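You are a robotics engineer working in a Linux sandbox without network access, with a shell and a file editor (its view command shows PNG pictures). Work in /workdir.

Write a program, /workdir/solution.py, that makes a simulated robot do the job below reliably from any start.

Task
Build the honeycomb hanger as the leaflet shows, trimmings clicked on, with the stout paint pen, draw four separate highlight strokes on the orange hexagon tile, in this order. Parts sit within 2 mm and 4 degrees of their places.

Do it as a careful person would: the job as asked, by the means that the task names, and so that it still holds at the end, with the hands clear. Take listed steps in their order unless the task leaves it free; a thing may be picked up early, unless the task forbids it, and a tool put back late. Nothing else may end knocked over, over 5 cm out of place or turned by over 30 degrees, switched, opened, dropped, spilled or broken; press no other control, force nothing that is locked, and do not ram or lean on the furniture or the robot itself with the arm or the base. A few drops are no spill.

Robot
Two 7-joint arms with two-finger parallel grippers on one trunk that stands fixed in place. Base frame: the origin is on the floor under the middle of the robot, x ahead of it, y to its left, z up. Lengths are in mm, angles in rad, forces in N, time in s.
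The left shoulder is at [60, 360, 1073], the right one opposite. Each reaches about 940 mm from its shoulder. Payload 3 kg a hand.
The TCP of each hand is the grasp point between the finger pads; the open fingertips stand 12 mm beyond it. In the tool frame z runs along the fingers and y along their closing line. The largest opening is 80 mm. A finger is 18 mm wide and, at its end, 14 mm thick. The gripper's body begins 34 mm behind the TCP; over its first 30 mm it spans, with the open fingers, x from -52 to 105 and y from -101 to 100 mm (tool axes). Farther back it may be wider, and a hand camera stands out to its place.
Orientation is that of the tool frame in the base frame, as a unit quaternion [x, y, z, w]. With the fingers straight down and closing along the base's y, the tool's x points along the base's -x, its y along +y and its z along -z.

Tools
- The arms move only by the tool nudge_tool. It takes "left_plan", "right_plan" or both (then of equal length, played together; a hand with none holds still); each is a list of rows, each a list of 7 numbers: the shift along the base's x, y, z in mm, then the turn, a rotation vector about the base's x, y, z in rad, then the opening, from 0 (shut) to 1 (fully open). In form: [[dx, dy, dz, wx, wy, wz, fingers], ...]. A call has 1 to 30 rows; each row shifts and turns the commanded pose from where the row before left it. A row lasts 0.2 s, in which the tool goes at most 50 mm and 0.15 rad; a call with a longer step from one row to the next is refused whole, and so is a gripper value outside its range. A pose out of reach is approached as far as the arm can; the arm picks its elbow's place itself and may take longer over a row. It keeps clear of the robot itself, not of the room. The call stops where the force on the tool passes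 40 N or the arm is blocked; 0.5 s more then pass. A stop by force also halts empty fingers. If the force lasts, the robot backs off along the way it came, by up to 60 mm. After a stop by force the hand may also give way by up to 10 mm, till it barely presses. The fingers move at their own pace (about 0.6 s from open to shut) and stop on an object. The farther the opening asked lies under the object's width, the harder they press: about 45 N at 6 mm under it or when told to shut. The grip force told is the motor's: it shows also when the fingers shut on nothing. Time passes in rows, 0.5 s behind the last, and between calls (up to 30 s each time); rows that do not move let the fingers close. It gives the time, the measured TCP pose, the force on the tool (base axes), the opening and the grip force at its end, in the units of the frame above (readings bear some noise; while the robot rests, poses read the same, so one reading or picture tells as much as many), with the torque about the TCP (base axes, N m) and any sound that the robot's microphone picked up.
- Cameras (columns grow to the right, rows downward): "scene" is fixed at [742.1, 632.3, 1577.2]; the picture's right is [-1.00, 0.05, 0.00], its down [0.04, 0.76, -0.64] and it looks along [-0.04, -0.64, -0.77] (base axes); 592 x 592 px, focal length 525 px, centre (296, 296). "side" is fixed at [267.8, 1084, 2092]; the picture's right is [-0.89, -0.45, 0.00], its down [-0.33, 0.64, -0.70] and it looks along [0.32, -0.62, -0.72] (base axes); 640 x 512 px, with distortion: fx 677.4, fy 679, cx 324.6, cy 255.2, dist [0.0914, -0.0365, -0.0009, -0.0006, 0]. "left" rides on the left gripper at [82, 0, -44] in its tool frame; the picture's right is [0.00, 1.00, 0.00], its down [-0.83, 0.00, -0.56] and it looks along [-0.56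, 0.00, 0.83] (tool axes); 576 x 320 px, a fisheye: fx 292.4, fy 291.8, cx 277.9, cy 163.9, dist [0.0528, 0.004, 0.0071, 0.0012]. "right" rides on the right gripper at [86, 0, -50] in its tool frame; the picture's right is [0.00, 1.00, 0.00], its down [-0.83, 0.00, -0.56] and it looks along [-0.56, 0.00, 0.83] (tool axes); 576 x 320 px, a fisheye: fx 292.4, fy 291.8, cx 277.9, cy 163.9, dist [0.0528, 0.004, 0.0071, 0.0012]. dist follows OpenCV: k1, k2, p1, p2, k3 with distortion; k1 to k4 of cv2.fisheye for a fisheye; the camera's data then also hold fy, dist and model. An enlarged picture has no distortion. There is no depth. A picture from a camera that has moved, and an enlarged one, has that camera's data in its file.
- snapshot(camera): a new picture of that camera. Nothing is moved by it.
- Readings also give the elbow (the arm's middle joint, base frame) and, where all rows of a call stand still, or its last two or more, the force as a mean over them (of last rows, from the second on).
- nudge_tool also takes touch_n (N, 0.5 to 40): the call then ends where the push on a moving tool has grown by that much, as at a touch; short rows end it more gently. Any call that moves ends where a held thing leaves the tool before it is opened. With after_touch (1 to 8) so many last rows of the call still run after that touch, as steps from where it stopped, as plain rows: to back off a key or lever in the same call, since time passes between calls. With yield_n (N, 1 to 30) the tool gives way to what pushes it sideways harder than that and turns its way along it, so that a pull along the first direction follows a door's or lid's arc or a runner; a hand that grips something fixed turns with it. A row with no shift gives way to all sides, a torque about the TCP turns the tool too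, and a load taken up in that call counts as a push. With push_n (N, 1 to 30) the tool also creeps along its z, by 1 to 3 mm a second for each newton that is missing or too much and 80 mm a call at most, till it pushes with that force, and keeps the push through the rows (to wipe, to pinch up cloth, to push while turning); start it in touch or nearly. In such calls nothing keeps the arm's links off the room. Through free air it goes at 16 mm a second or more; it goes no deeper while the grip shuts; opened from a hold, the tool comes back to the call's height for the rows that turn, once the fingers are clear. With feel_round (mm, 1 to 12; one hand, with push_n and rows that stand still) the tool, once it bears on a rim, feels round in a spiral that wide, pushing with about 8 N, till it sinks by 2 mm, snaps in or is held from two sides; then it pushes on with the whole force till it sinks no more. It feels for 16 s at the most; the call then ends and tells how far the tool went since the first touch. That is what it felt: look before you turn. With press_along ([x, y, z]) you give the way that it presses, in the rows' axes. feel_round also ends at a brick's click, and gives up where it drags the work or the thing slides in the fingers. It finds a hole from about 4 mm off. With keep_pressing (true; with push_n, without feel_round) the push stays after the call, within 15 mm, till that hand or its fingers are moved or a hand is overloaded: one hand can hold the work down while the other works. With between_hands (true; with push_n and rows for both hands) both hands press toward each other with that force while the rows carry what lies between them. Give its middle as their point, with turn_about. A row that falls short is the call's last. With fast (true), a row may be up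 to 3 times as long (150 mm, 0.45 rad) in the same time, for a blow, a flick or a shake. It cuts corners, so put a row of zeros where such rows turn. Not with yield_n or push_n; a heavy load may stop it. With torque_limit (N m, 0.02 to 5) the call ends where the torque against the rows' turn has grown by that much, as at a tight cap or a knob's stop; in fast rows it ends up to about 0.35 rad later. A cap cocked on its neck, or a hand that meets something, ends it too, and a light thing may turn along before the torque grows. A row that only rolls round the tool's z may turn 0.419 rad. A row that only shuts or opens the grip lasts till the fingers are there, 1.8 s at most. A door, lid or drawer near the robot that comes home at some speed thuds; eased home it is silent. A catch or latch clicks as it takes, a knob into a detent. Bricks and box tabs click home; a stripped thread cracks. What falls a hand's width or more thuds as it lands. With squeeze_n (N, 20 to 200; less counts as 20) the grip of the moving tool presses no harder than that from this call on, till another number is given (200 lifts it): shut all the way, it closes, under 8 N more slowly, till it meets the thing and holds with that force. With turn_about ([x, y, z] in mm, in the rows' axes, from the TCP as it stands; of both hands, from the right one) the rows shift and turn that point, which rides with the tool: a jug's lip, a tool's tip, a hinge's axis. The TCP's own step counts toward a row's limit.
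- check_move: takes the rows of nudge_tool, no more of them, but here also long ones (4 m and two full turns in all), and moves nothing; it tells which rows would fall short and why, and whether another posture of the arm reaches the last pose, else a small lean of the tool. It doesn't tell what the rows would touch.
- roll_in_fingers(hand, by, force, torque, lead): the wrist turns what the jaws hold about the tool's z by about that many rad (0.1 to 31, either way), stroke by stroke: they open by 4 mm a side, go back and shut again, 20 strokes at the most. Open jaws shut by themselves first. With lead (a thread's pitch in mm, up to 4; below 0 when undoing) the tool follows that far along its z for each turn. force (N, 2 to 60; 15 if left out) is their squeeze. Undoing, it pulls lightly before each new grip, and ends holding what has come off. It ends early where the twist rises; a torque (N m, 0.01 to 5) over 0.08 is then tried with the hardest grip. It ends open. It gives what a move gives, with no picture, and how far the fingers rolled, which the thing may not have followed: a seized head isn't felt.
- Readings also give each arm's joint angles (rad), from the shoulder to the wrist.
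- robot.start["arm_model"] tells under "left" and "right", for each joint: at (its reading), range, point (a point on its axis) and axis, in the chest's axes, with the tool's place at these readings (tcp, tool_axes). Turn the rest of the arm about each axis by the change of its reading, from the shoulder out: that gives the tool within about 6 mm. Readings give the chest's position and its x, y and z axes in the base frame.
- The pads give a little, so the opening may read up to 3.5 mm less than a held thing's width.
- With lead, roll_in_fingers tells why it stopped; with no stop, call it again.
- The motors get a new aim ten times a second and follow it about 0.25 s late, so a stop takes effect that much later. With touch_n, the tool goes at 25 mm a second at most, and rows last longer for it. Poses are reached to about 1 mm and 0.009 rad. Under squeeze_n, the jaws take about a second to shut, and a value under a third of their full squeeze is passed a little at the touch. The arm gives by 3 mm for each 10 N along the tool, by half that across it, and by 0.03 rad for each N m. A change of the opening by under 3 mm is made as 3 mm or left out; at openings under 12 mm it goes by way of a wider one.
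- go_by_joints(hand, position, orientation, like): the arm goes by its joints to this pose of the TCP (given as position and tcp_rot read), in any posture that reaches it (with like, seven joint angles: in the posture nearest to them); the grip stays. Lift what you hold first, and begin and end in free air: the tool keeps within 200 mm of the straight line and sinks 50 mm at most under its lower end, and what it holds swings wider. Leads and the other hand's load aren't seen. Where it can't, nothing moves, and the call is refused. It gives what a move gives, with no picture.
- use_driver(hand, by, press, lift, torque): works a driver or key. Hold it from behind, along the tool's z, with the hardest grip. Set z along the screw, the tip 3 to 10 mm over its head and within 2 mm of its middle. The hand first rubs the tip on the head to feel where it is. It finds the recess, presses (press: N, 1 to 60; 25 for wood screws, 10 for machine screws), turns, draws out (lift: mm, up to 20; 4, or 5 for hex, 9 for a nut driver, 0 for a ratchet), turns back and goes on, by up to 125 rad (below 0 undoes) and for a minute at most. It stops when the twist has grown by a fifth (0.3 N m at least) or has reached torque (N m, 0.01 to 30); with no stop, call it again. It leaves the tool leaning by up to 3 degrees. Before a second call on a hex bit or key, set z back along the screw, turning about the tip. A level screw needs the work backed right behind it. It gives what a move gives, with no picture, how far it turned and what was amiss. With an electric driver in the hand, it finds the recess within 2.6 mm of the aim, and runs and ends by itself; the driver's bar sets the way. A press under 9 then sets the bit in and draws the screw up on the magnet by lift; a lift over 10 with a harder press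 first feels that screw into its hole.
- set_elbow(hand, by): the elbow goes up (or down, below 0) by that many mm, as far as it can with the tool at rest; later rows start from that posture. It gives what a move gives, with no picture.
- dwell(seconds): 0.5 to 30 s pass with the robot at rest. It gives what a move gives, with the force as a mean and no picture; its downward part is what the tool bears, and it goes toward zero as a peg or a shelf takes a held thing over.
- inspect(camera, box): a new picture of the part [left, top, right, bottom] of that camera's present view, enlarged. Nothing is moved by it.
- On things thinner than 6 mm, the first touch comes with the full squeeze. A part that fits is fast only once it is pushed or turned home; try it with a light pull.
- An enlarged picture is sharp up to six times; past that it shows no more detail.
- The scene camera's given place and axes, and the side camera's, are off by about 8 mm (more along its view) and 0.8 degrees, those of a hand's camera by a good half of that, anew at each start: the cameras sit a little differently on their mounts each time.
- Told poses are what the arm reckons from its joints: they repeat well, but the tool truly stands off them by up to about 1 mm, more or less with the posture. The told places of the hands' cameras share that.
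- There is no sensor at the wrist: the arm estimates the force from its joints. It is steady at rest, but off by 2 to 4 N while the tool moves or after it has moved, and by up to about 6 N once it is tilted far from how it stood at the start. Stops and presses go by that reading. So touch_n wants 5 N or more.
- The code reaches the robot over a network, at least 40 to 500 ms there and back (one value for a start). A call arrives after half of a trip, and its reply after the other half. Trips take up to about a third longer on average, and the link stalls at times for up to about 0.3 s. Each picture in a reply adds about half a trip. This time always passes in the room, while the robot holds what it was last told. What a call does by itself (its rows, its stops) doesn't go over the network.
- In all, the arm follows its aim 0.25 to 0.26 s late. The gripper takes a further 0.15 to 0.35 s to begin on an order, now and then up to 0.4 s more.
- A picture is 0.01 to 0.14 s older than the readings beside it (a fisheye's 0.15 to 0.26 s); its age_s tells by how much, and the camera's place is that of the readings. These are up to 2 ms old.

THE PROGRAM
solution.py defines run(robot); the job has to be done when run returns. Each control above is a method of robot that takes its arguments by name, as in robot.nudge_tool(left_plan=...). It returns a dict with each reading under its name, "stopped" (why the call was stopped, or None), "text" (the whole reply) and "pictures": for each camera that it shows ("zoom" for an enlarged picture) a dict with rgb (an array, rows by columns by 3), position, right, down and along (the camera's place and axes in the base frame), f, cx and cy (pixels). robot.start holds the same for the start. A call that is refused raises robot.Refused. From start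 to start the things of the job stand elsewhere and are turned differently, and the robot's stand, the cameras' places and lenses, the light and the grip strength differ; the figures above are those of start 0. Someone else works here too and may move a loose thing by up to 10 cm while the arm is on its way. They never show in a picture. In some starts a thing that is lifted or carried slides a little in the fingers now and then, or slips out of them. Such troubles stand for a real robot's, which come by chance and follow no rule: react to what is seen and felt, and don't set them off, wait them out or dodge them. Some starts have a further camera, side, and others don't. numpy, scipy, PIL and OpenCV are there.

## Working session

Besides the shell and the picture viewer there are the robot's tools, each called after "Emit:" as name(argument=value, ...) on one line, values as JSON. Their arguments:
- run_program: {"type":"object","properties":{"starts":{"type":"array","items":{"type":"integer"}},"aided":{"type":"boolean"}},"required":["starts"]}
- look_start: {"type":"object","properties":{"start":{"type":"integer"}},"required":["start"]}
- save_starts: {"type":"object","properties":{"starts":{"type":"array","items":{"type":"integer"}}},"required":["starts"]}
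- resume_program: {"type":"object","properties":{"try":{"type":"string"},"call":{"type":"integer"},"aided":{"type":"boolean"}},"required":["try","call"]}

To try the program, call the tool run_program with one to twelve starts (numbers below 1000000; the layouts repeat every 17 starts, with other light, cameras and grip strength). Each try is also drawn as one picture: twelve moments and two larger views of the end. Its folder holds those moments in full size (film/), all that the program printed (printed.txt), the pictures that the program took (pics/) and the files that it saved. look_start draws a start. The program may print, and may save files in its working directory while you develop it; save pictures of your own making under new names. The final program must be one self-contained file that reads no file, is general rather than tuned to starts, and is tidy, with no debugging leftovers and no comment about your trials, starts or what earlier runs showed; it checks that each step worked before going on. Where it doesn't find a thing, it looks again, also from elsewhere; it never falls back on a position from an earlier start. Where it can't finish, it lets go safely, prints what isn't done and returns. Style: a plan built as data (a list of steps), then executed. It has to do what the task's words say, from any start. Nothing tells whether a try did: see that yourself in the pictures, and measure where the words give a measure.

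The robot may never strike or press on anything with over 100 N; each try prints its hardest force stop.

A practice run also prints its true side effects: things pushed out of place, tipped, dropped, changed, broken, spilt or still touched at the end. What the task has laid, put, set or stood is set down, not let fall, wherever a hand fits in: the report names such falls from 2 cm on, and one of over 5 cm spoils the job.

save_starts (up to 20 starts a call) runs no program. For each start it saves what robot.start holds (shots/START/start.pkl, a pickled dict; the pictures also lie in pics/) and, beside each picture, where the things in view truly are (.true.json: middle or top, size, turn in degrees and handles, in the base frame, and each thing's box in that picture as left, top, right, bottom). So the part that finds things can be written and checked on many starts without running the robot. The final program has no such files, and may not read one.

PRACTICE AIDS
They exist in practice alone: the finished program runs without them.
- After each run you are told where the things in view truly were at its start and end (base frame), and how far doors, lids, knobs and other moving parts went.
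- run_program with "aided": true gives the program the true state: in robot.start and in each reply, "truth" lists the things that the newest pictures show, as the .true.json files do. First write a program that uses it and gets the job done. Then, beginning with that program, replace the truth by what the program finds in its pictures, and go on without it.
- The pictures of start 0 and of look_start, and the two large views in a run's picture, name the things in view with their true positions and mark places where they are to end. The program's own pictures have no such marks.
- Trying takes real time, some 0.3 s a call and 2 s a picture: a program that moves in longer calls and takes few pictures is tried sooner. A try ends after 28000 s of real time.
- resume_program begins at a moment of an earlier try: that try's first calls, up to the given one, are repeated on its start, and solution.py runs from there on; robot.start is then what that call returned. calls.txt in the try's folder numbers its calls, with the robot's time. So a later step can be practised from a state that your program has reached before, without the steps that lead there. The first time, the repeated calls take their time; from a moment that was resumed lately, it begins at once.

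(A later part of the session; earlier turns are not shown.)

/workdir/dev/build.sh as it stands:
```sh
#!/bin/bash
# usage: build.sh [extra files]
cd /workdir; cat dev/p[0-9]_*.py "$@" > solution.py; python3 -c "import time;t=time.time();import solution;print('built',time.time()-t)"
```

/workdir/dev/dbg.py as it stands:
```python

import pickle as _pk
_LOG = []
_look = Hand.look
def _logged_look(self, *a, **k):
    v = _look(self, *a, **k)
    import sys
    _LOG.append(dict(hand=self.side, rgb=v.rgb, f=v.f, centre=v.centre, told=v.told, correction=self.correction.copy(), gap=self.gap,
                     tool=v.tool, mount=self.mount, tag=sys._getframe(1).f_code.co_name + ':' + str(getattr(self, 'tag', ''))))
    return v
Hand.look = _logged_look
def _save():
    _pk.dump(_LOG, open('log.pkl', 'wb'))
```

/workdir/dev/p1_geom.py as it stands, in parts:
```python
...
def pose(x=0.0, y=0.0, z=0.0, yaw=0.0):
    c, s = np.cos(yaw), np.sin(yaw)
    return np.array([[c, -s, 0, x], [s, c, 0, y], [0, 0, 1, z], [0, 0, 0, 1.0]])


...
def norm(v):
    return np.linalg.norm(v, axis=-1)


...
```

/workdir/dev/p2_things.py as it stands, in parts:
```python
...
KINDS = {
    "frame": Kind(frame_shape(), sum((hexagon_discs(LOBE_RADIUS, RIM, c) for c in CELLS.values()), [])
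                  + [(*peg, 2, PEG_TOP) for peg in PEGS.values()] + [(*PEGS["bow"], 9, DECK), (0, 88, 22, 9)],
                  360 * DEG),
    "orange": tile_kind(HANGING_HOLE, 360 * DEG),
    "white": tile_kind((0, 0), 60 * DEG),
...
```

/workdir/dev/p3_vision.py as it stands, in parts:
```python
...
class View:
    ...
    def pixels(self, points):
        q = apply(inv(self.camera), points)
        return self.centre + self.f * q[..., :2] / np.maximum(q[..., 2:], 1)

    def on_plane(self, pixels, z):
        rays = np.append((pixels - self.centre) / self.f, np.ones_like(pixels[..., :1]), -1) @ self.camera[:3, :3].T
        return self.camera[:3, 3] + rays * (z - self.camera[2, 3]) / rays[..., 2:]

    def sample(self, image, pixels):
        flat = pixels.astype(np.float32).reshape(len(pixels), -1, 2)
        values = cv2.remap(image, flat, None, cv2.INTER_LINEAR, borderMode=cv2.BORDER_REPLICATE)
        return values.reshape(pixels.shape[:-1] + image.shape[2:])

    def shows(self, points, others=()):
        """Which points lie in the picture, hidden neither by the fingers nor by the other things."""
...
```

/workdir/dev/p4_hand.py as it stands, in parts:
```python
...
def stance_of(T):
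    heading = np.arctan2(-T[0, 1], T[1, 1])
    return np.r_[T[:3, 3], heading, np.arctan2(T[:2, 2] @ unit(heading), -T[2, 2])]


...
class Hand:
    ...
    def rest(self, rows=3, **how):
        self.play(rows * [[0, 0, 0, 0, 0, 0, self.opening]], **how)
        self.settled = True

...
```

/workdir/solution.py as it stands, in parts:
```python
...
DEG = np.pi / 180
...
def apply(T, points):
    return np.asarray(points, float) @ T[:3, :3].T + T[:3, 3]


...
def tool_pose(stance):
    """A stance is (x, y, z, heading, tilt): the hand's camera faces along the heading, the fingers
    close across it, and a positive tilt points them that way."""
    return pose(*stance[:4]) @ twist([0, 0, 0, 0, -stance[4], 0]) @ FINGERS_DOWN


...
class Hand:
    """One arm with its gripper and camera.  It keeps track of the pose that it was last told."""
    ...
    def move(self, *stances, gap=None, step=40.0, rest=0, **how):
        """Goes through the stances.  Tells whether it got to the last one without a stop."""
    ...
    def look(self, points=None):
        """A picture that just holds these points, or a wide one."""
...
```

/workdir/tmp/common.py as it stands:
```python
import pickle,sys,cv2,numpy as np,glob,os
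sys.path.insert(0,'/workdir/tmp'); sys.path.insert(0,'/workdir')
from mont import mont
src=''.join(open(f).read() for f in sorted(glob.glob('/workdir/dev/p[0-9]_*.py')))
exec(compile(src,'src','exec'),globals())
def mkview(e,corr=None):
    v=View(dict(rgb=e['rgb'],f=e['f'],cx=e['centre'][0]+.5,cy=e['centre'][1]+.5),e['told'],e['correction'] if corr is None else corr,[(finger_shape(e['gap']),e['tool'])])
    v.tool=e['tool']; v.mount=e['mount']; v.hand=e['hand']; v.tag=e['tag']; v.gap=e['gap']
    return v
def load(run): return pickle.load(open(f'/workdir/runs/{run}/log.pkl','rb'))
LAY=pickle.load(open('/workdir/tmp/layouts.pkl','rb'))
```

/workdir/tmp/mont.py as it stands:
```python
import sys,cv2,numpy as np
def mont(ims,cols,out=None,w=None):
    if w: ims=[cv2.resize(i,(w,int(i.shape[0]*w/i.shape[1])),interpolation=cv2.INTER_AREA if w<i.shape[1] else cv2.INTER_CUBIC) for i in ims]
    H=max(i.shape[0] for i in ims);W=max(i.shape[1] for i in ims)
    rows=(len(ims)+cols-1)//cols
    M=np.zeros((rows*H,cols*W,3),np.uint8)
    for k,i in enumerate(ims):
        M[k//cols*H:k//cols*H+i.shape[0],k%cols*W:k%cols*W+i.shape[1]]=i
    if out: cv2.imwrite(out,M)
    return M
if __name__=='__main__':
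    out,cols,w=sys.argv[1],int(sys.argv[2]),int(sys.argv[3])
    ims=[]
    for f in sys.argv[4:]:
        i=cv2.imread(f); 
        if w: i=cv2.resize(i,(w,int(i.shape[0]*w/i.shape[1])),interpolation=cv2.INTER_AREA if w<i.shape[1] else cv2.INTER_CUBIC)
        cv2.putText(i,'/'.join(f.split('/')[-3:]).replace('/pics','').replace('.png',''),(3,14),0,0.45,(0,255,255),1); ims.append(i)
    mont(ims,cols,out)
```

View /workdir/tmp/a.png

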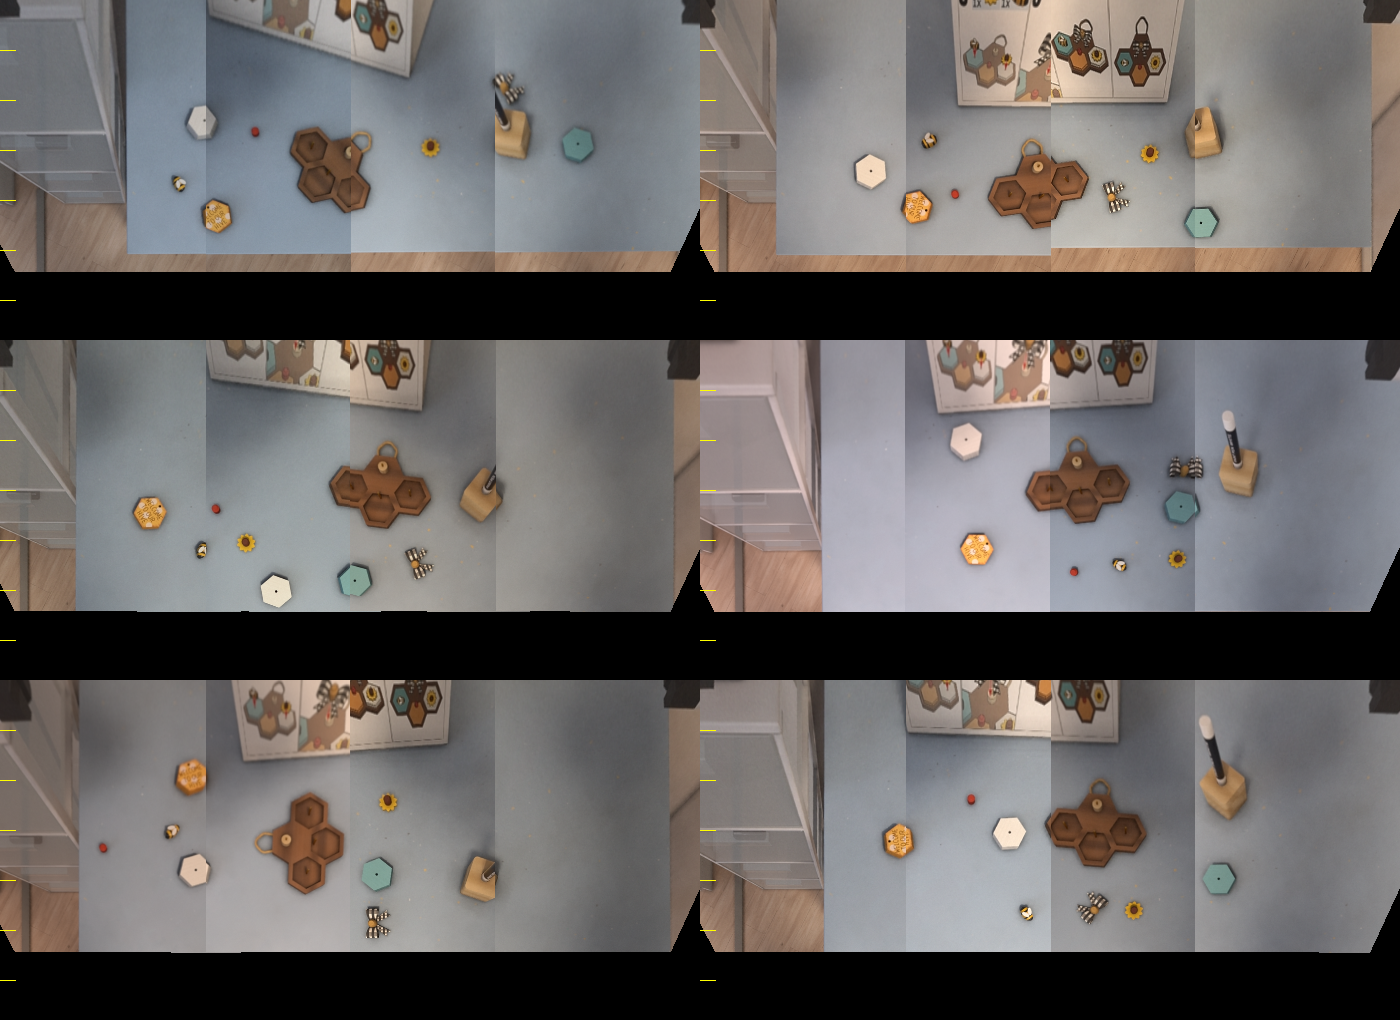

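```bash
cd /workdir
cat > dev/x_survey.py <<'E'


NAMES={'honeycomb frame':'frame','teal hexagon tile':'teal','orange hexagon tile':'orange','white hexagon tile':'white','red bead':'bead','small sunflower':'sunflower','gingham bow':'bow','resin bee':'bee','stout paint pen':'pen','pen stand':'stand'}
def aimed(target, heading, tilt, height):
    T=tool_pose(np.array([0,0,height,heading,tilt])); cam=apply(T,[86,0,-50]); d=T[:3,:3]@[-np.sin(24*DEG+20*DEG)*0-0.41,0,0.91]
    hit=cam+d*(target[2]-cam[2])/d[2]
    return np.r_[target[:2]-hit[:2],height,heading,tilt]
def run(robot):
    H=[Hand(robot,s) for s in ('left','right')]
    truth={NAMES[t['name']]:t for t in robot.start['truth']}
    for h in H: h.move(np.array([450,h.sign*450,1050,0,0]),gap=80)
    for h in H:
        h.tag='survey'
        for y in (430,150):
            h.move(np.array([620,h.sign*y,1040,0,0]),rest=3); v=h.look()
        h.move(np.array([450,h.sign*450,1050,0,0]),gap=80)
    _save()
E
dev/build.sh dev/dbg.py dev/x_survey.py; sed -i 's/^    truth=.*//' solution.py
```

```text
built 0.6837420463562012
```

Emit:
run_program(starts=[23,24,25,26,27,28,29,30,31,32,33])

```text
start 23: the program ran to its end; ended at 23 s after 12 calls; force stops 0; side effects: none; picture: runs/009_start23/film.png
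truly, at the start (base frame, mm): honeycomb frame middle [828.0, 84.0, 753.0], turned -83.0 degrees; teal hexagon tile middle [674.0, 3.0, 747.0], turned -180.0 degrees; orange hexagon tile middle [852.0, 272.0, 747.0], turned -73.0 degrees; white hexagon tile middle [635.0, 110.0, 747.0], turned -138.0 degrees; red bead middle [762.0, 275.0, 747.0], turned 2.0 degrees; small sunflower middle [757.0, -235.0, 747.0], turned 142.0 degrees; gingham bow middle [686.0, -96.0, 748.0], turned 62.0 degrees; resin bee middle [924.0, 377.0, 747.0], turned -63.0 degrees; stout paint pen middle [787.0, -325.0, 811.0], turned -127.0 degrees; pen stand middle [786.0, -326.0, 763.0], turned -127.0 degrees
truly, at the end (base frame, mm): honeycomb frame middle [828.0, 84.0, 753.0], turned -83.0 degrees; teal hexagon tile middle [674.0, 3.0, 747.0], turned -180.0 degrees; orange hexagon tile middle [852.0, 272.0, 747.0], turned -73.0 degrees; white hexagon tile middle [635.0, 110.0, 747.0], turned -138.0 degrees; red bead middle [762.0, 275.0, 747.0], turned 2.0 degrees; small sunflower middle [757.0, -235.0, 747.0], turned 142.0 degrees; gingham bow middle [686.0, -96.0, 748.0], turned 62.0 degrees; resin bee middle [924.0, 377.0, 747.0], turned -63.0 degrees; stout paint pen middle [787.0, -325.0, 811.0], turned -127.0 degrees

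start 24: the program ran to its end; ended at 19 s after 12 calls; force stops 0; side effects: none; picture: runs/009_start24/film.png
truly, at the start (base frame, mm): honeycomb frame middle [825.0, 7.0, 753.0], turned 106.0 degrees; teal hexagon tile middle [710.0, -186.0, 747.0], turned -179.0 degrees; orange hexagon tile middle [678.0, 357.0, 747.0], turned 9.0 degrees; white hexagon tile middle [590.0, 174.0, 747.0], turned -35.0 degrees; red bead middle [628.0, 71.0, 747.0], turned 104.0 degrees; small sunflower middle [596.0, -50.0, 747.0], turned -125.0 degrees; gingham bow middle [681.0, -273.0, 748.0], turned 115.0 degrees; resin bee middle [712.0, 222.0, 747.0], turned -131.0 degrees; stout paint pen middle [832.0, -304.0, 811.0], turned -66.0 degrees; pen stand middle [831.0, -305.0, 763.0], turned -66.0 degrees
truly, at the end (base frame, mm): honeycomb frame middle [825.0, 7.0, 753.0], turned 106.0 degrees; teal hexagon tile middle [710.0, -186.0, 747.0], turned -179.0 degrees; orange hexagon tile middle [678.0, 357.0, 747.0], turned 9.0 degrees; white hexagon tile middle [590.0, 174.0, 747.0], turned -35.0 degrees; red bead middle [628.0, 71.0, 747.0], turned 104.0 degrees; small sunflower middle [596.0, -50.0, 747.0], turned -125.0 degrees; gingham bow middle [681.0, -273.0, 748.0], turned 115.0 degrees; resin bee middle [712.0, 222.0, 747.0], turned -131.0 degrees; stout paint pen middle [832.0, -304.0, 811.0], turned -66.0 degrees

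start 25: the program ran to its end; ended at 19 s after 12 calls; force stops 0; side effects: none; picture: runs/009_start25/film.png
truly, at the start (base frame, mm): honeycomb frame middle [837.0, -68.0, 753.0], turned -85.0 degrees; teal hexagon tile middle [665.0, -336.0, 747.0], turned -167.0 degrees; orange hexagon tile middle [752.0, 301.0, 747.0], turned -167.0 degrees; white hexagon tile middle [757.0, 184.0, 747.0], turned 153.0 degrees; red bead middle [585.0, 132.0, 747.0], turned 169.0 degrees; small sunflower middle [612.0, -90.0, 747.0], turned 113.0 degrees; gingham bow middle [774.0, -496.0, 748.0], turned -57.0 degrees; resin bee middle [658.0, 19.0, 747.0], turned -129.0 degrees; stout paint pen middle [772.0, -358.0, 811.0], turned -102.0 degrees; pen stand middle [771.0, -359.0, 763.0], turned -102.0 degrees
truly, at the end (base frame, mm): honeycomb frame middle [837.0, -68.0, 753.0], turned -85.0 degrees; teal hexagon tile middle [665.0, -336.0, 747.0], turned -167.0 degrees; orange hexagon tile middle [752.0, 301.0, 747.0], turned -167.0 degrees; white hexagon tile middle [757.0, 184.0, 747.0], turned 153.0 degrees; red bead middle [585.0, 132.0, 747.0], turned 169.0 degrees; small sunflower middle [612.0, -90.0, 747.0], turned 113.0 degrees; gingham bow middle [774.0, -496.0, 748.0], turned -57.0 degrees; resin bee middle [658.0, 19.0, 747.0], turned -129.0 degrees; stout paint pen middle [772.0, -358.0, 811.0], turned -102.0 degrees; pen stand middle [771.0, -359.0, 763.0], turned -102.0 degrees

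start 26: the program ran to its end; ended at 26 s after 12 calls; force stops 0; side effects: none; picture: runs/009_start26/film.png
truly, at the start (base frame, mm): honeycomb frame middle [734.0, 28.0, 753.0], turned -59.0 degrees; teal hexagon tile middle [851.0, -398.0, 747.0], turned -86.0 degrees; orange hexagon tile middle [608.0, 239.0, 747.0], turned -172.0 degrees; white hexagon tile middle [758.0, 362.0, 747.0], turned 123.0 degrees; red bead middle [740.0, 205.0, 747.0], turned 23.0 degrees; small sunflower middle [617.0, -218.0, 747.0], turned 85.0 degrees; gingham bow middle [922.0, -239.0, 748.0], turned 45.0 degrees; resin bee middle [641.0, 337.0, 747.0], turned -179.0 degrees; stout paint pen middle [748.0, -247.0, 811.0], turned -97.0 degrees
truly, at the end (base frame, mm): honeycomb frame middle [734.0, 28.0, 753.0], turned -59.0 degrees; teal hexagon tile middle [851.0, -398.0, 747.0], turned -86.0 degrees; orange hexagon tile middle [608.0, 239.0, 747.0], turned -172.0 degrees; white hexagon tile middle [758.0, 362.0, 747.0], turned 123.0 degrees; red bead middle [740.0, 205.0, 747.0], turned 23.0 degrees; small sunflower middle [617.0, -218.0, 747.0], turned 85.0 degrees; gingham bow middle [922.0, -239.0, 748.0], turned 45.0 degrees; resin bee middle [641.0, 337.0, 747.0], turned -179.0 degrees; stout paint pen middle [748.0, -247.0, 811.0], turned -97.0 degrees

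start 27: the program ran to its end; ended at 21 s after 12 calls; force stops 0; side effects: none; picture: runs/009_start27/film.png
truly, at the start (base frame, mm): honeycomb frame middle [714.0, -55.0, 753.0], turned 123.0 degrees; teal hexagon tile middle [652.0, -351.0, 747.0], turned -162.0 degrees; orange hexagon tile middle [816.0, 357.0, 747.0], turned -153.0 degrees; white hexagon tile middle [793.0, 202.0, 747.0], turned -105.0 degrees; red bead middle [690.0, 213.0, 747.0], turned 160.0 degrees; small sunflower middle [791.0, -305.0, 747.0], turned 104.0 degrees; gingham bow middle [897.0, -88.0, 748.0], turned -17.0 degrees; resin bee middle [677.0, 164.0, 747.0], turned 169.0 degrees; stout paint pen middle [792.0, -377.0, 811.0], turned -95.0 degrees; pen stand middle [791.0, -378.0, 763.0], turned -95.0 degrees
truly, at the end (base frame, mm): honeycomb frame middle [714.0, -55.0, 753.0], turned 123.0 degrees; teal hexagon tile middle [652.0, -351.0, 747.0], turned -162.0 degrees; orange hexagon tile middle [816.0, 357.0, 747.0], turned -153.0 degrees; white hexagon tile middle [793.0, 202.0, 747.0], turned -105.0 degrees; red bead middle [690.0, 213.0, 747.0], turned 160.0 degrees; small sunflower middle [791.0, -305.0, 747.0], turned 104.0 degrees; gingham bow middle [897.0, -88.0, 748.0], turned -17.0 degrees; resin bee middle [677.0, 164.0, 747.0], turned 169.0 degrees; stout paint pen middle [792.0, -377.0, 811.0], turned -95.0 degrees

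start 28: the program ran to its end; ended at 19 s after 12 calls; force stops 0; side effects: none; picture: runs/009_start28/film.png
truly, at the start (base frame, mm): honeycomb frame middle [826.0, 153.0, 753.0], turned -2.0 degrees; teal hexagon tile middle [644.0, -283.0, 747.0], turned 54.0 degrees; orange hexagon tile middle [703.0, 447.0, 747.0], turned -77.0 degrees; white hexagon tile middle [634.0, 100.0, 747.0], turned 72.0 degrees; red bead middle [665.0, 204.0, 747.0], turned -88.0 degrees; small sunflower middle [747.0, 18.0, 747.0], turned 17.0 degrees; gingham bow middle [867.0, -160.0, 748.0], turned 80.0 degrees; resin bee middle [803.0, 300.0, 747.0], turned 95.0 degrees; stout paint pen middle [860.0, -332.0, 811.0], turned -68.0 degrees; pen stand middle [859.0, -333.0, 763.0], turned -68.0 degrees
truly, at the end (base frame, mm): honeycomb frame middle [826.0, 153.0, 753.0], turned -2.0 degrees; teal hexagon tile middle [644.0, -283.0, 747.0], turned 54.0 degrees; orange hexagon tile middle [703.0, 447.0, 747.0], turned -77.0 degrees; white hexagon tile middle [634.0, 100.0, 747.0], turned 72.0 degrees; red bead middle [665.0, 204.0, 747.0], turned -88.0 degrees; small sunflower middle [747.0, 18.0, 747.0], turned 17.0 degrees; gingham bow middle [867.0, -160.0, 748.0], turned 80.0 degrees; resin bee middle [803.0, 300.0, 747.0], turned 95.0 degrees; stout paint pen middle [860.0, -332.0, 811.0], turned -68.0 degrees

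start 29: the program ran to its end; ended at 29 s after 12 calls; force stops 0; side effects: none; picture: runs/009_start29/film.png
truly, at the start (base frame, mm): honeycomb frame middle [812.0, -81.0, 753.0], turned 14.0 degrees; teal hexagon tile middle [768.0, -273.0, 747.0], turned -172.0 degrees; orange hexagon tile middle [823.0, 305.0, 747.0], turned 94.0 degrees; white hexagon tile middle [805.0, 198.0, 747.0], turned -50.0 degrees; red bead middle [587.0, -93.0, 747.0], turned 28.0 degrees; small sunflower middle [607.0, -159.0, 747.0], turned 164.0 degrees; gingham bow middle [659.0, 148.0, 748.0], turned -93.0 degrees; resin bee middle [610.0, 237.0, 747.0], turned -117.0 degrees; stout paint pen middle [828.0, -373.0, 811.0], turned -55.0 degrees; pen stand middle [827.0, -374.0, 763.0], turned -55.0 degrees
truly, at the end (base frame, mm): honeycomb frame middle [812.0, -81.0, 753.0], turned 14.0 degrees; teal hexagon tile middle [768.0, -273.0, 747.0], turned -172.0 degrees; orange hexagon tile middle [823.0, 305.0, 747.0], turned 94.0 degrees; white hexagon tile middle [805.0, 198.0, 747.0], turned -50.0 degrees; red bead middle [587.0, -93.0, 747.0], turned 28.0 degrees; small sunflower middle [607.0, -159.0, 747.0], turned 164.0 degrees; gingham bow middle [659.0, 148.0, 748.0], turned -93.0 degrees; resin bee middle [610.0, 237.0, 747.0], turned -117.0 degrees; stout paint pen middle [828.0, -373.0, 811.0], turned -55.0 degrees

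start 30: the program ran to its end; ended at 21 s after 12 calls; force stops 0; side effects: none; picture: runs/009_start30/film.png
truly, at the start (base frame, mm): honeycomb frame middle [742.0, 99.0, 753.0], turned -157.0 degrees; teal hexagon tile middle [884.0, -133.0, 747.0], turned 80.0 degrees; orange hexagon tile middle [772.0, 361.0, 747.0], turned 2.0 degrees; white hexagon tile middle [661.0, 413.0, 747.0], turned -1.0 degrees; red bead middle [665.0, 279.0, 747.0], turned 123.0 degrees; small sunflower middle [673.0, -347.0, 747.0], turned 15.0 degrees; gingham bow middle [733.0, -123.0, 748.0], turned 79.0 degrees; resin bee middle [804.0, 261.0, 747.0], turned -51.0 degrees; stout paint pen middle [764.0, -249.0, 811.0], turned -80.0 degrees; pen stand middle [763.0, -250.0, 763.0], turned -80.0 degrees
truly, at the end (base frame, mm): honeycomb frame middle [742.0, 99.0, 753.0], turned -157.0 degrees; teal hexagon tile middle [884.0, -133.0, 747.0], turned 80.0 degrees; orange hexagon tile middle [772.0, 361.0, 747.0], turned 2.0 degrees; white hexagon tile middle [661.0, 413.0, 747.0], turned -1.0 degrees; red bead middle [665.0, 279.0, 747.0], turned 123.0 degrees; small sunflower middle [673.0, -347.0, 747.0], turned 15.0 degrees; gingham bow middle [733.0, -123.0, 748.0], turned 79.0 degrees; resin bee middle [804.0, 261.0, 747.0], turned -51.0 degrees; stout paint pen middle [764.0, -249.0, 811.0], turned -80.0 degrees

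start 31: the program ran to its end; ended at 24 s after 12 calls; force stops 0; side effects: none; picture: runs/009_start31/film.png
truly, at the start (base frame, mm): honeycomb frame middle [858.0, 135.0, 753.0], turned 76.0 degrees; teal hexagon tile middle [822.0, -199.0, 747.0], turned 54.0 degrees; orange hexagon tile middle [751.0, 345.0, 747.0], turned 78.0 degrees; white hexagon tile middle [637.0, 324.0, 747.0], turned 19.0 degrees; red bead middle [646.0, 60.0, 747.0], turned 78.0 degrees; small sunflower middle [731.0, -23.0, 747.0], turned 178.0 degrees; gingham bow middle [675.0, -238.0, 748.0], turned 54.0 degrees; resin bee middle [666.0, 236.0, 747.0], turned 111.0 degrees; stout paint pen middle [681.0, -350.0, 811.0], turned -114.0 degrees; pen stand middle [679.0, -351.0, 763.0], turned -114.0 degrees
truly, at the end (base frame, mm): honeycomb frame middle [858.0, 135.0, 753.0], turned 76.0 degrees; teal hexagon tile middle [822.0, -199.0, 747.0], turned 54.0 degrees; orange hexagon tile middle [751.0, 345.0, 747.0], turned 78.0 degrees; white hexagon tile middle [637.0, 324.0, 747.0], turned 19.0 degrees; red bead middle [646.0, 60.0, 747.0], turned 78.0 degrees; small sunflower middle [731.0, -23.0, 747.0], turned 178.0 degrees; gingham bow middle [675.0, -238.0, 748.0], turned 54.0 degrees; resin bee middle [666.0, 236.0, 747.0], turned 111.0 degrees; stout paint pen middle [681.0, -350.0, 811.0], turned -114.0 degrees; pen stand middle [679.0, -351.0, 763.0], turned -114.0 degrees

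start 32: the program ran to its end; ended at 23 s after 12 calls; force stops 0; side effects: none; picture: runs/009_start32/film.png
truly, at the start (base frame, mm): honeycomb frame middle [845.0, 22.0, 753.0], turned -165.0 degrees; teal hexagon tile middle [673.0, -330.0, 747.0], turned 112.0 degrees; orange hexagon tile middle [746.0, 240.0, 747.0], turned -3.0 degrees; white hexagon tile middle [671.0, -6.0, 747.0], turned 6.0 degrees; red bead middle [627.0, 168.0, 747.0], turned -12.0 degrees; small sunflower middle [672.0, -143.0, 747.0], turned 103.0 degrees; gingham bow middle [602.0, -102.0, 748.0], turned 101.0 degrees; resin bee middle [853.0, 313.0, 747.0], turned -33.0 degrees; stout paint pen middle [776.0, -299.0, 811.0], turned -101.0 degrees; pen stand middle [775.0, -300.0, 763.0], turned -101.0 degrees
truly, at the end (base frame, mm): honeycomb frame middle [845.0, 22.0, 753.0], turned -165.0 degrees; teal hexagon tile middle [673.0, -330.0, 747.0], turned 112.0 degrees; orange hexagon tile middle [746.0, 240.0, 747.0], turned -3.0 degrees; white hexagon tile middle [671.0, -6.0, 747.0], turned 6.0 degrees; red bead middle [627.0, 168.0, 747.0], turned -12.0 degrees; small sunflower middle [672.0, -143.0, 747.0], turned 103.0 degrees; gingham bow middle [602.0, -102.0, 748.0], turned 101.0 degrees; resin bee middle [853.0, 313.0, 747.0], turned -33.0 degrees; stout paint pen middle [776.0, -299.0, 811.0], turned -101.0 degrees

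start 33: the program ran to its end; ended at 21 s after 12 calls; force stops 0; side effects: none; picture: runs/009_start33/film.png
truly, at the start (base frame, mm): honeycomb frame middle [771.0, 68.0, 753.0], turned 2.0 degrees; teal hexagon tile middle [784.0, -407.0, 747.0], turned 106.0 degrees; orange hexagon tile middle [820.0, 255.0, 747.0], turned -13.0 degrees; white hexagon tile middle [649.0, 258.0, 747.0], turned -110.0 degrees; red bead middle [743.0, 229.0, 747.0], turned -46.0 degrees; small sunflower middle [738.0, -102.0, 747.0], turned 85.0 degrees; gingham bow middle [896.0, -175.0, 748.0], turned 124.0 degrees; resin bee middle [687.0, -95.0, 747.0], turned 79.0 degrees; stout paint pen middle [707.0, -205.0, 811.0], turned -82.0 degrees; pen stand middle [707.0, -206.0, 763.0], turned -82.0 degrees
truly, at the end (base frame, mm): honeycomb frame middle [771.0, 68.0, 753.0], turned 2.0 degrees; teal hexagon tile middle [784.0, -407.0, 747.0], turned 106.0 degrees; orange hexagon tile middle [820.0, 255.0, 747.0], turned -13.0 degrees; white hexagon tile middle [649.0, 258.0, 747.0], turned -110.0 degrees; red bead middle [743.0, 229.0, 747.0], turned -46.0 degrees; small sunflower middle [738.0, -102.0, 747.0], turned 85.0 degrees; gingham bow middle [896.0, -175.0, 748.0], turned 124.0 degrees; resin bee middle [687.0, -95.0, 747.0], turned 79.0 degrees; stout paint pen middle [707.0, -205.0, 811.0], turned -82.0 degrees
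```

```bash
cd /workdir; cat >> tmp/common.py <<'E'
NAMES={'honeycomb frame':'frame','teal hexagon tile':'teal','orange hexagon tile':'orange','white hexagon tile':'white','red bead':'bead','small sunflower':'sunflower','gingham bow':'bow','resin bee':'bee','stout paint pen':'pen','pen stand':'stand'}
def truth(start):
    out={}
    for n,t in LAY[start%17].items():
        T=pose(t['centre'][0],t['centre'][1],t['foot_top_z'][0],t['yaw']*DEG); k=NAMES[n]
        if k=='frame': T=T@pose(0,-19.3)
        if k=='bow': T=T@pose(0,11.7)
        out[k]=T
    return out
SURV=[(s,f'008_start{s}') for s in range(17,23)]+[(s,f'009_start{s}') for s in range(23,34)]
E
cat > tmp/seg.py <<'E'
from common import *
CELL=1.5
def chart(v,z):
    c=v.camera[:3,3]
    X,Y=np.meshgrid(c[0]+np.arange(600,-120,-CELL),c[1]+np.arange(420,-420,-CELL),indexing='ij')
    P=np.dstack([X,Y,X*0+z])
    seen=v.shows(P[::4,::4].reshape(-1,3)).reshape(P[::4,::4].shape[:2])
    seen=cv2.erode(cv2.resize(seen.astype(np.uint8),X.shape[::-1],interpolation=cv2.INTER_NEAREST),np.ones((7,7)))>0
    rgb=v.sample(v.rgb,v.pixels(P)).astype(np.float32)
    return P,seen,rgb
def segment(seen,rgb):
    tone=np.log(cv2.GaussianBlur(rgb,(0,0),0.7)+8)
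    edge=sum((cv2.Sobel(tone,cv2.CV_32F,*o,scale=1/8)**2).sum(2) for o in((1,0),(0,1)))**.5
    smooth=cv2.GaussianBlur(edge,(0,0),1.5)<0.022
    lab,n=ndimage.label(smooth&seen)
    cnt=np.bincount(lab.ravel()); cnt[0]=0
    bare=lab==cnt.argmax()
    return tone,edge,bare
if __name__=='__main__':
    ims=[]
    for s,r in SURV[int(sys.argv[1]):int(sys.argv[2])]:
        for e in load(r):
            v=mkview(e); P,seen,rgb=chart(v,745); tone,edge,bare=segment(seen,rgb)
            im=rgb.copy(); im[bare]=im[bare]*0.5+[0,60,0]; im[~seen]=0
            ims.append(im[...,::-1].astype(np.uint8))
    mont(ims,4,'tmp/a.png',400)
E
time python3 tmp/seg.py 6 10
```

```text
real	0m2.422s
user	0m2.083s
sys	0m0.294s
```

View /workdir/tmp/a.png

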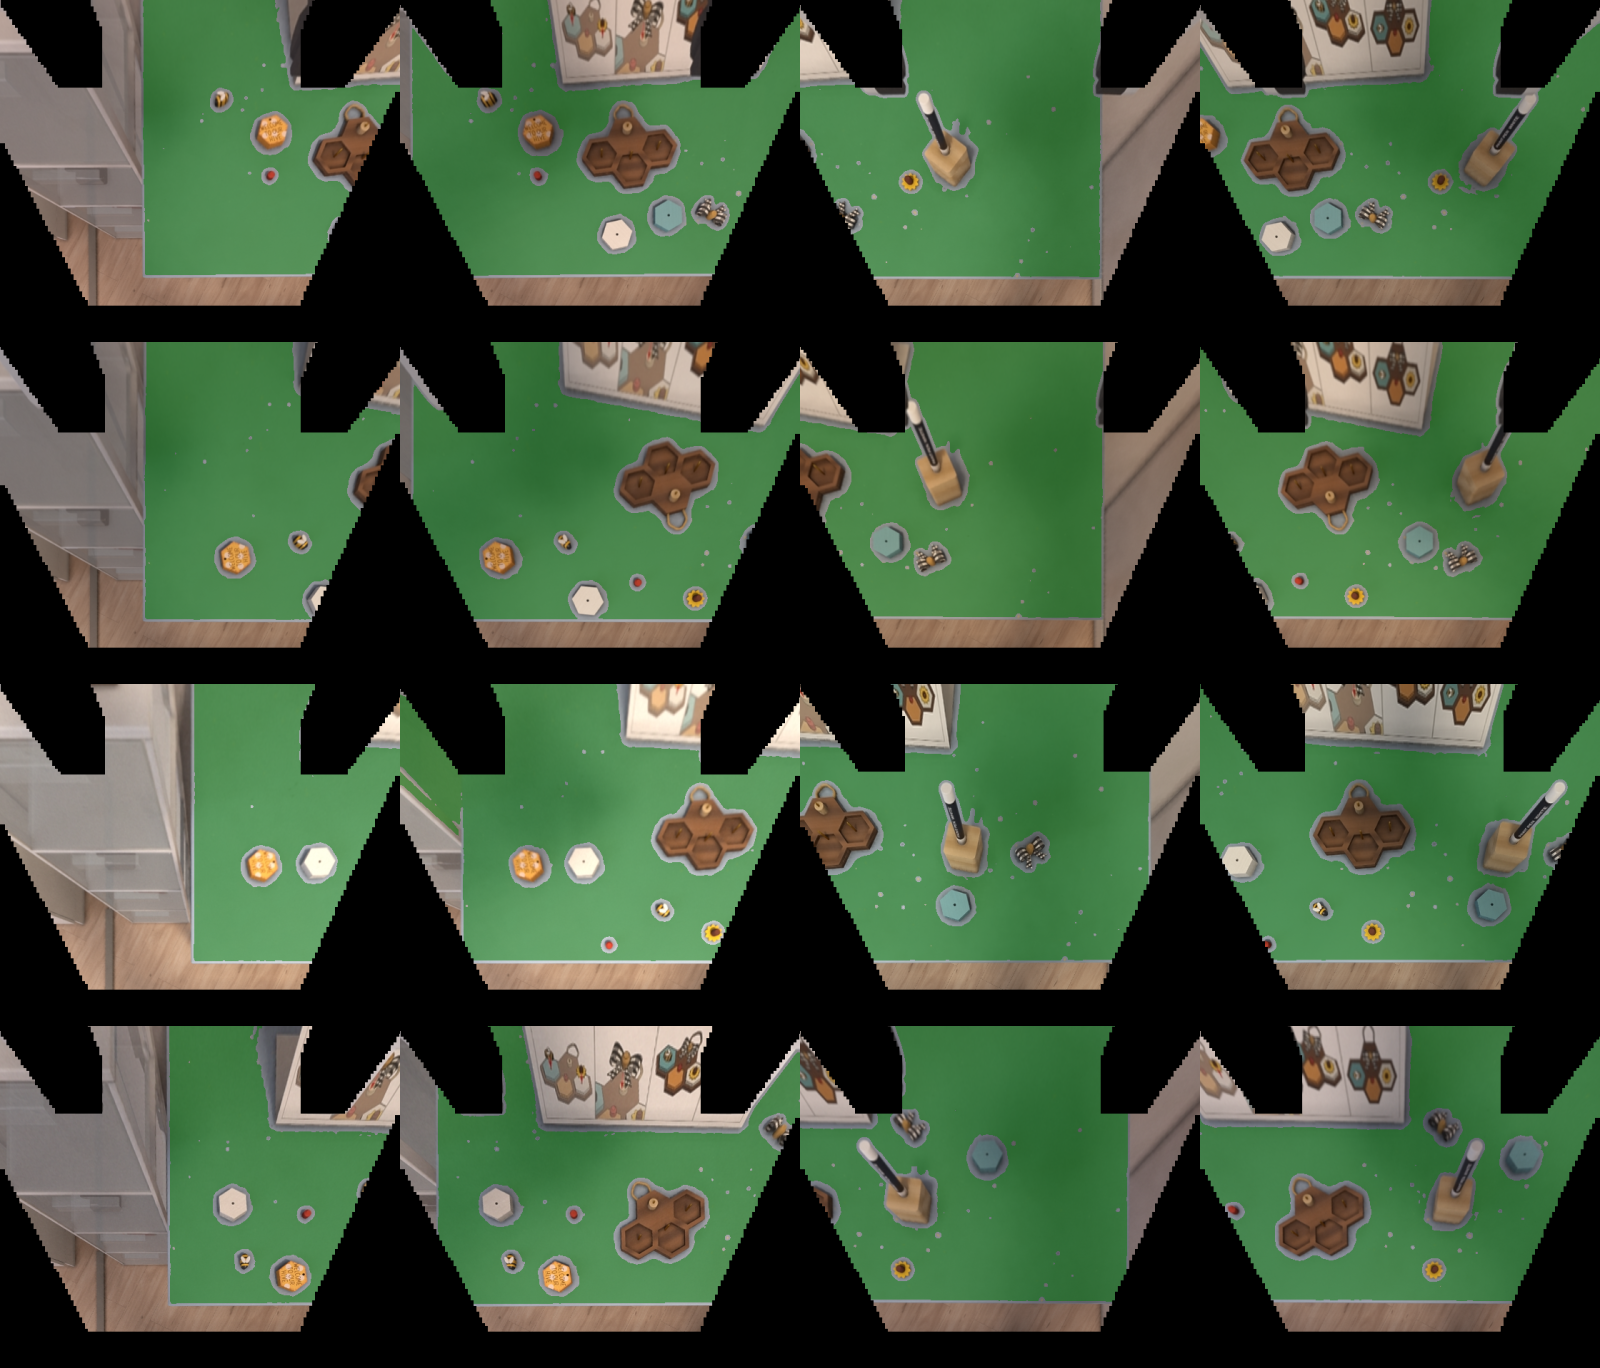

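```bash
cd /workdir; cat > tmp/seg2.py <<'E'
from seg import *
def relative(tone,bare):
    w=bare[::4,::4].astype(np.float32); t=tone[::4,::4]
    num=cv2.GaussianBlur(t*w[...,None],(0,0),7)+1e-4*t[w>0].mean(0); den=cv2.GaussianBlur(w,(0,0),7)+1e-4
    d=tone-cv2.resize(num/den[...,None],tone.shape[1::-1])
    return np.dstack([d[...,0]-d[...,1],d[...,1]-d[...,2],d.mean(2)])
if __name__=='__main__':
    D={}
    for s,r in SURV:
        tr=truth(s)
        for e in load(r):
            v=mkview(e); P,seen,rgb=chart(v,745); tone,edge,bare=segment(seen,rgb); d=relative(tone,bare)
            for k,T in tr.items():
                if k=='pen': continue
                c=apply(T,[0,0,{'stand':20}.get(k,9)]); c=v.on_plane(v.pixels(c),745)
                rad=dict(frame=50,stand=20,bead=14,bee=22,bow=30,sunflower=26).get(k,26)
                m=(norm(P-c)<rad)
                if m.any() and seen[m].all(): D.setdefault(k,[]).append((s,d[m&~ndimage.binary_dilation(bare,iterations=2)]))
    pickle.dump(D,open('tmp/col.pkl','wb'))
    ims=[]
    for ax in ((0,1),(0,2)):
      for k,L in D.items():
        a=np.vstack([x for s,x in L]); 
        H=np.histogram2d(a[:,ax[1]],a[:,ax[0]],bins=150,range=[[-0.5,2.5] if ax[1]==1 else [-2,1],[-.75,2.25]])[0][::-1]
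        im=cv2.applyColorMap((np.log1p(H)/np.log1p(H.max())*255).astype(np.uint8),cv2.COLORMAP_INFERNO); im=cv2.resize(im,(300,300),interpolation=0)
        for q in np.arange(-2,2.6,.5):
            x=int((q+.75)*100); y=int(300-(q+(0.5 if ax[1]==1 else 2))*100); c=(200,200,200) if q==0 else (70,70,70)
            cv2.line(im,(x,0),(x,300),c); cv2.line(im,(0,y),(300,y),c)
        cv2.putText(im,k+(' a,b' if ax[1]==1 else ' a,l'),(150,20),0,.5,(255,255,255)); ims.append(im)
    mont(ims[:9]+[0*ims[0]]+ims[9:],5,'tmp/a.png')
E
time python3 tmp/seg2.py
```

```text
real	0m13.809s
user	0m13.145s
sys	0m0.943s
```

View /workdir/tmp/a.png

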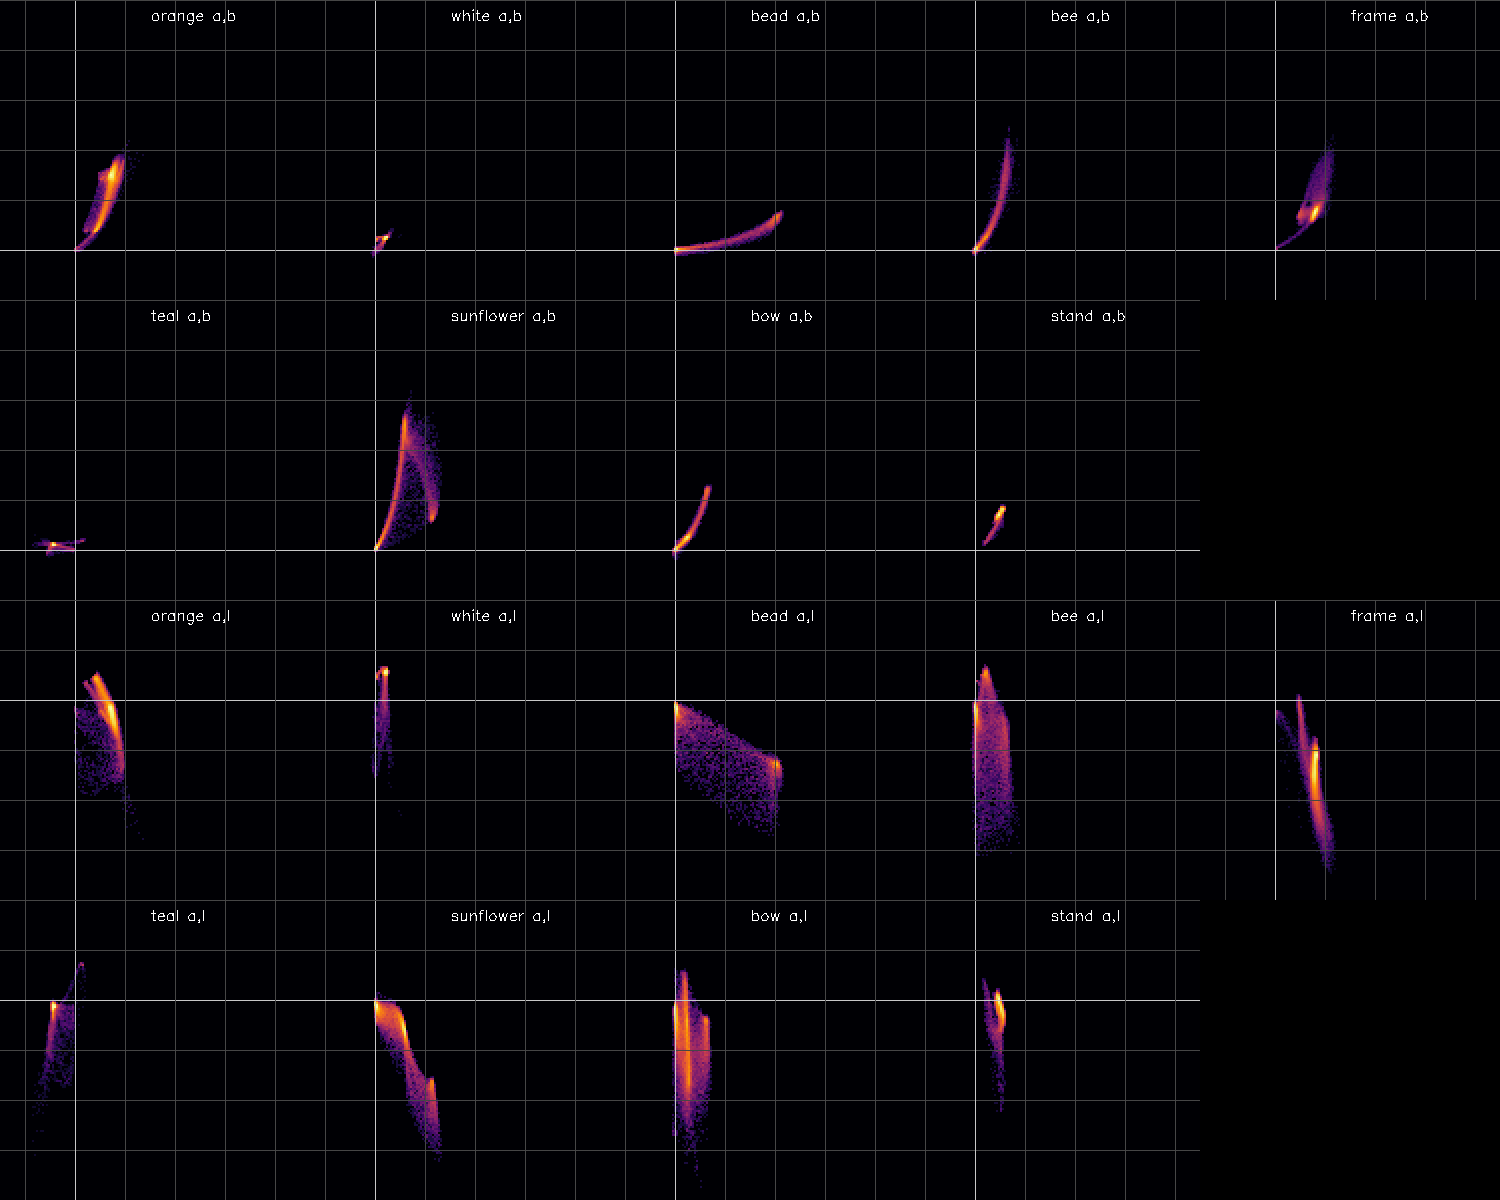

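```bash
cd /workdir; cat > dev/p3b_chart.py <<'E'


# Colours against the table's: logarithms of red to green, green to blue, and brightness.
PALETTE = {"table": (0, 0, 0), "shade": (0.02, 0.02, -0.45), "white": (0.1, 0.12, 0.28), "black": (0.1, 0.13, -0.9),
           "teal": (-0.22, 0.06, -0.15), "orange": (0.37, 0.75, -0.15), "yellow": (0.3, 1.15, -0.3),
           "red": (0.95, 0.3, -0.65), "brown": (0.42, 0.37, -0.75), "tan": (0.26, 0.39, -0.12)}

# What a thing shows from above: (colours, from radius, to radius, share of that ring).
GROUND = "table shade"
MARKS = {
    "frame": [("brown", 0, 58, 0.95)],
    "orange": [("orange", 0, 27, 0.7), ("orange", 18, 28, 0.6), (GROUND, 38, 44, 0.4)],
    "white": [("white", 0, 27, 0.95), (GROUND, 38, 44, 0.4)],
    "teal": [("teal", 0, 28, 0.95)],
    "bead": [("red", 0, 7, 0.85)],
    "sunflower": [("yellow orange", 9, 17, 0.8), ("brown red", 0, 6, 0.9)],
    "bee": [("yellow orange tan", 0, 15, 0.3), ("black", 0, 15, 0.12), ("white", 0, 8, 0.2), (GROUND, 20, 26, 0.9)],
    "bow": [("orange tan", 0, 7, 0.9), ("black", 10, 28, 0.25), ("black white", 20, 30, 0.3)],
    "stand": [("tan", 0, 28, 0.85), (GROUND, 55, 65, 0.4)],
}


def largest(mask):
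    labels, _ = ndimage.label(mask)
    return (labels == 1 + np.argmax(np.bincount(labels.ravel(), minlength=2)[1:]))


def filled(mask):
    """The convex hull of a mask."""
    hull = np.zeros(mask.shape, np.uint8)
    if mask.any():
        cv2.fillConvexPoly(hull, cv2.convexHull(cv2.findNonZero(mask.astype(np.uint8))), 1)
    return hull > 0


class Chart:
    """A wide view laid flat on the table: the bare table, the leaflet, and the colours of the rest."""

    CELL = 1.5

    def __init__(self, view, height):
        self.view = view
        heading = stance_of(view.tool)[3]
        ahead, across = np.meshgrid(np.arange(-120, 600, self.CELL), np.arange(-420, 420, self.CELL), indexing="ij")
        self.points = apply(pose(*view.camera[:2, 3], height, heading), np.dstack([ahead, across, 0 * ahead]))
        size, coarse = ahead.shape[::-1], self.points[::4, ::4]
        seen = view.shows(coarse.reshape(-1, 3)).reshape(coarse.shape[:2])
        seen = ndimage.minimum_filter(cv2.resize(seen.astype(np.uint8), size, interpolation=cv2.INTER_NEAREST), 9) > 0
        rgb = view.sample(view.rgb, view.pixels(self.points)).astype(np.float32)
        tone = np.log(cv2.GaussianBlur(rgb, (0, 0), 0.7) + 8)
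        slope = sum(np.square(cv2.Sobel(tone, cv2.CV_32F, *order, scale=1 / 8)).sum(2) for order in ((1, 0), (0, 1)))
        self.bare = largest(seen & (cv2.GaussianBlur(np.sqrt(slope), (0, 0), 1.5) < 0.022))
        weight = self.bare[::4, ::4].astype(np.float32) + 1e-4
        known = np.where(self.bare[..., None], tone, np.median(tone[self.bare], axis=0))[::4, ::4]
        table = cv2.GaussianBlur(known * weight[..., None], (0, 0), 7) / cv2.GaussianBlur(weight, (0, 0), 7)[..., None]
        colour = (tone - cv2.resize(table, size)) @ np.array([[1, -1, 0], [0, 1, -1], [1 / 3, 1 / 3, 1 / 3]], np.float32).T
        apart = [np.square((colour - np.float32(c)) * np.float32([1, 0.7, 0.4])).sum(2) for c in PALETTE.values()]
        self.colour = np.where(seen, np.argmin(apart, axis=0), -1)
        inner = filled(self.bare) & ~self.bare
        paper = largest(ndimage.binary_opening(self.coloured("white") & inner, iterations=1))
        self.leaflet = filled(paper) if paper.sum() * self.CELL ** 2 > 4500 else np.zeros_like(paper)
        self.colour[self.leaflet | ~filled(self.bare)] = -1

    def coloured(self, names):
        return np.isin(self.colour, [list(PALETTE).index(name) for name in names.split()])

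    def spot(self, name):
        """Where a thing's colours show best, and how well (1 at best)."""
        score = 1.0
        for colours, inner, outer, share in MARKS[name]:
            steps = np.arange(-int(outer / self.CELL), int(outer / self.CELL) + 1) * self.CELL
            radius = np.hypot(steps, steps[:, None])
            kernel = ((radius >= inner) & (radius <= outer)).astype(np.float32)
            found = cv2.filter2D(self.coloured(colours).astype(np.float32), -1, kernel / kernel.sum())
            score = score * np.clip(found / share, 0, 1)
        best = np.unravel_index(cv2.GaussianBlur(score, (0, 0), 2).argmax(), score.shape)
        return self.points[best], score[best]
E
sed -i "s#p\[0-9\]_\*#p[0-9]*_*#" dev/build.sh tmp/common.py
cat > tmp/spot.py <<'E'
from common import *
import time
R={}; ims=[]
for s,r in SURV:
    tr=truth(s)
    for i,e in enumerate(load(r)):
        v=mkview(e); t=time.time(); c=Chart(v,747)
        im=v.sample(v.rgb,v.pixels(c.points)); im[c.colour<0]//=3; im[c.leaflet,2]=255
        for k in MARKS:
            p,sc=c.spot(k)
            cen=apply(tr[k],[0,0,{'stand':25}.get(k,7)]); cen=v.on_plane(v.pixels(cen),747)
            err=norm(p-cen); vis=v.shows(apply(tr[k],KINDS[k].rim)).mean()
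            R.setdefault(k,[]).append((s,i,sc,err,vis))
        ims.append(im[::-1,::-1,::-1].copy())
print(time.time()-t)
for k,L in R.items():
    a=np.array(L); good=a[:,3]<25; full=a[:,4]>.99
    best=[max([x[2] for x in a[good] if x[0]==s],default=0) for s,_ in SURV]
    print(k,'worst best %.2f'%min(best),'full-view lows',[(int(x[0]),int(x[1]),round(x[2],2),int(x[3])) for x in a[full & ((a[:,2]<.7)|~good)].tolist() and a[full & ((a[:,2]<.7)|~good)].tolist()],'| false tops',[(int(x[0]),int(x[1]),round(x[2],2),int(x[3])) for x in sorted(a[~good].tolist(),key=lambda x:-x[2])[:4]],'err %.1f'%a[good&full,3].max())
pickle.dump(ims,open('tmp/charts.pkl','wb'))
mont(ims[:48],8,'tmp/a.png',200)
E
python3 tmp/spot.py
```

```text
Traceback (most recent call last):
  File "/workdir/tmp/spot.py", line 11, in <module>
    cen=apply(tr[k],[0,0,{'stand':25}.get(k,7)]); cen=v.on_plane(v.pixels(cen),747)
              ~~^^^
KeyError: 'stand'
```

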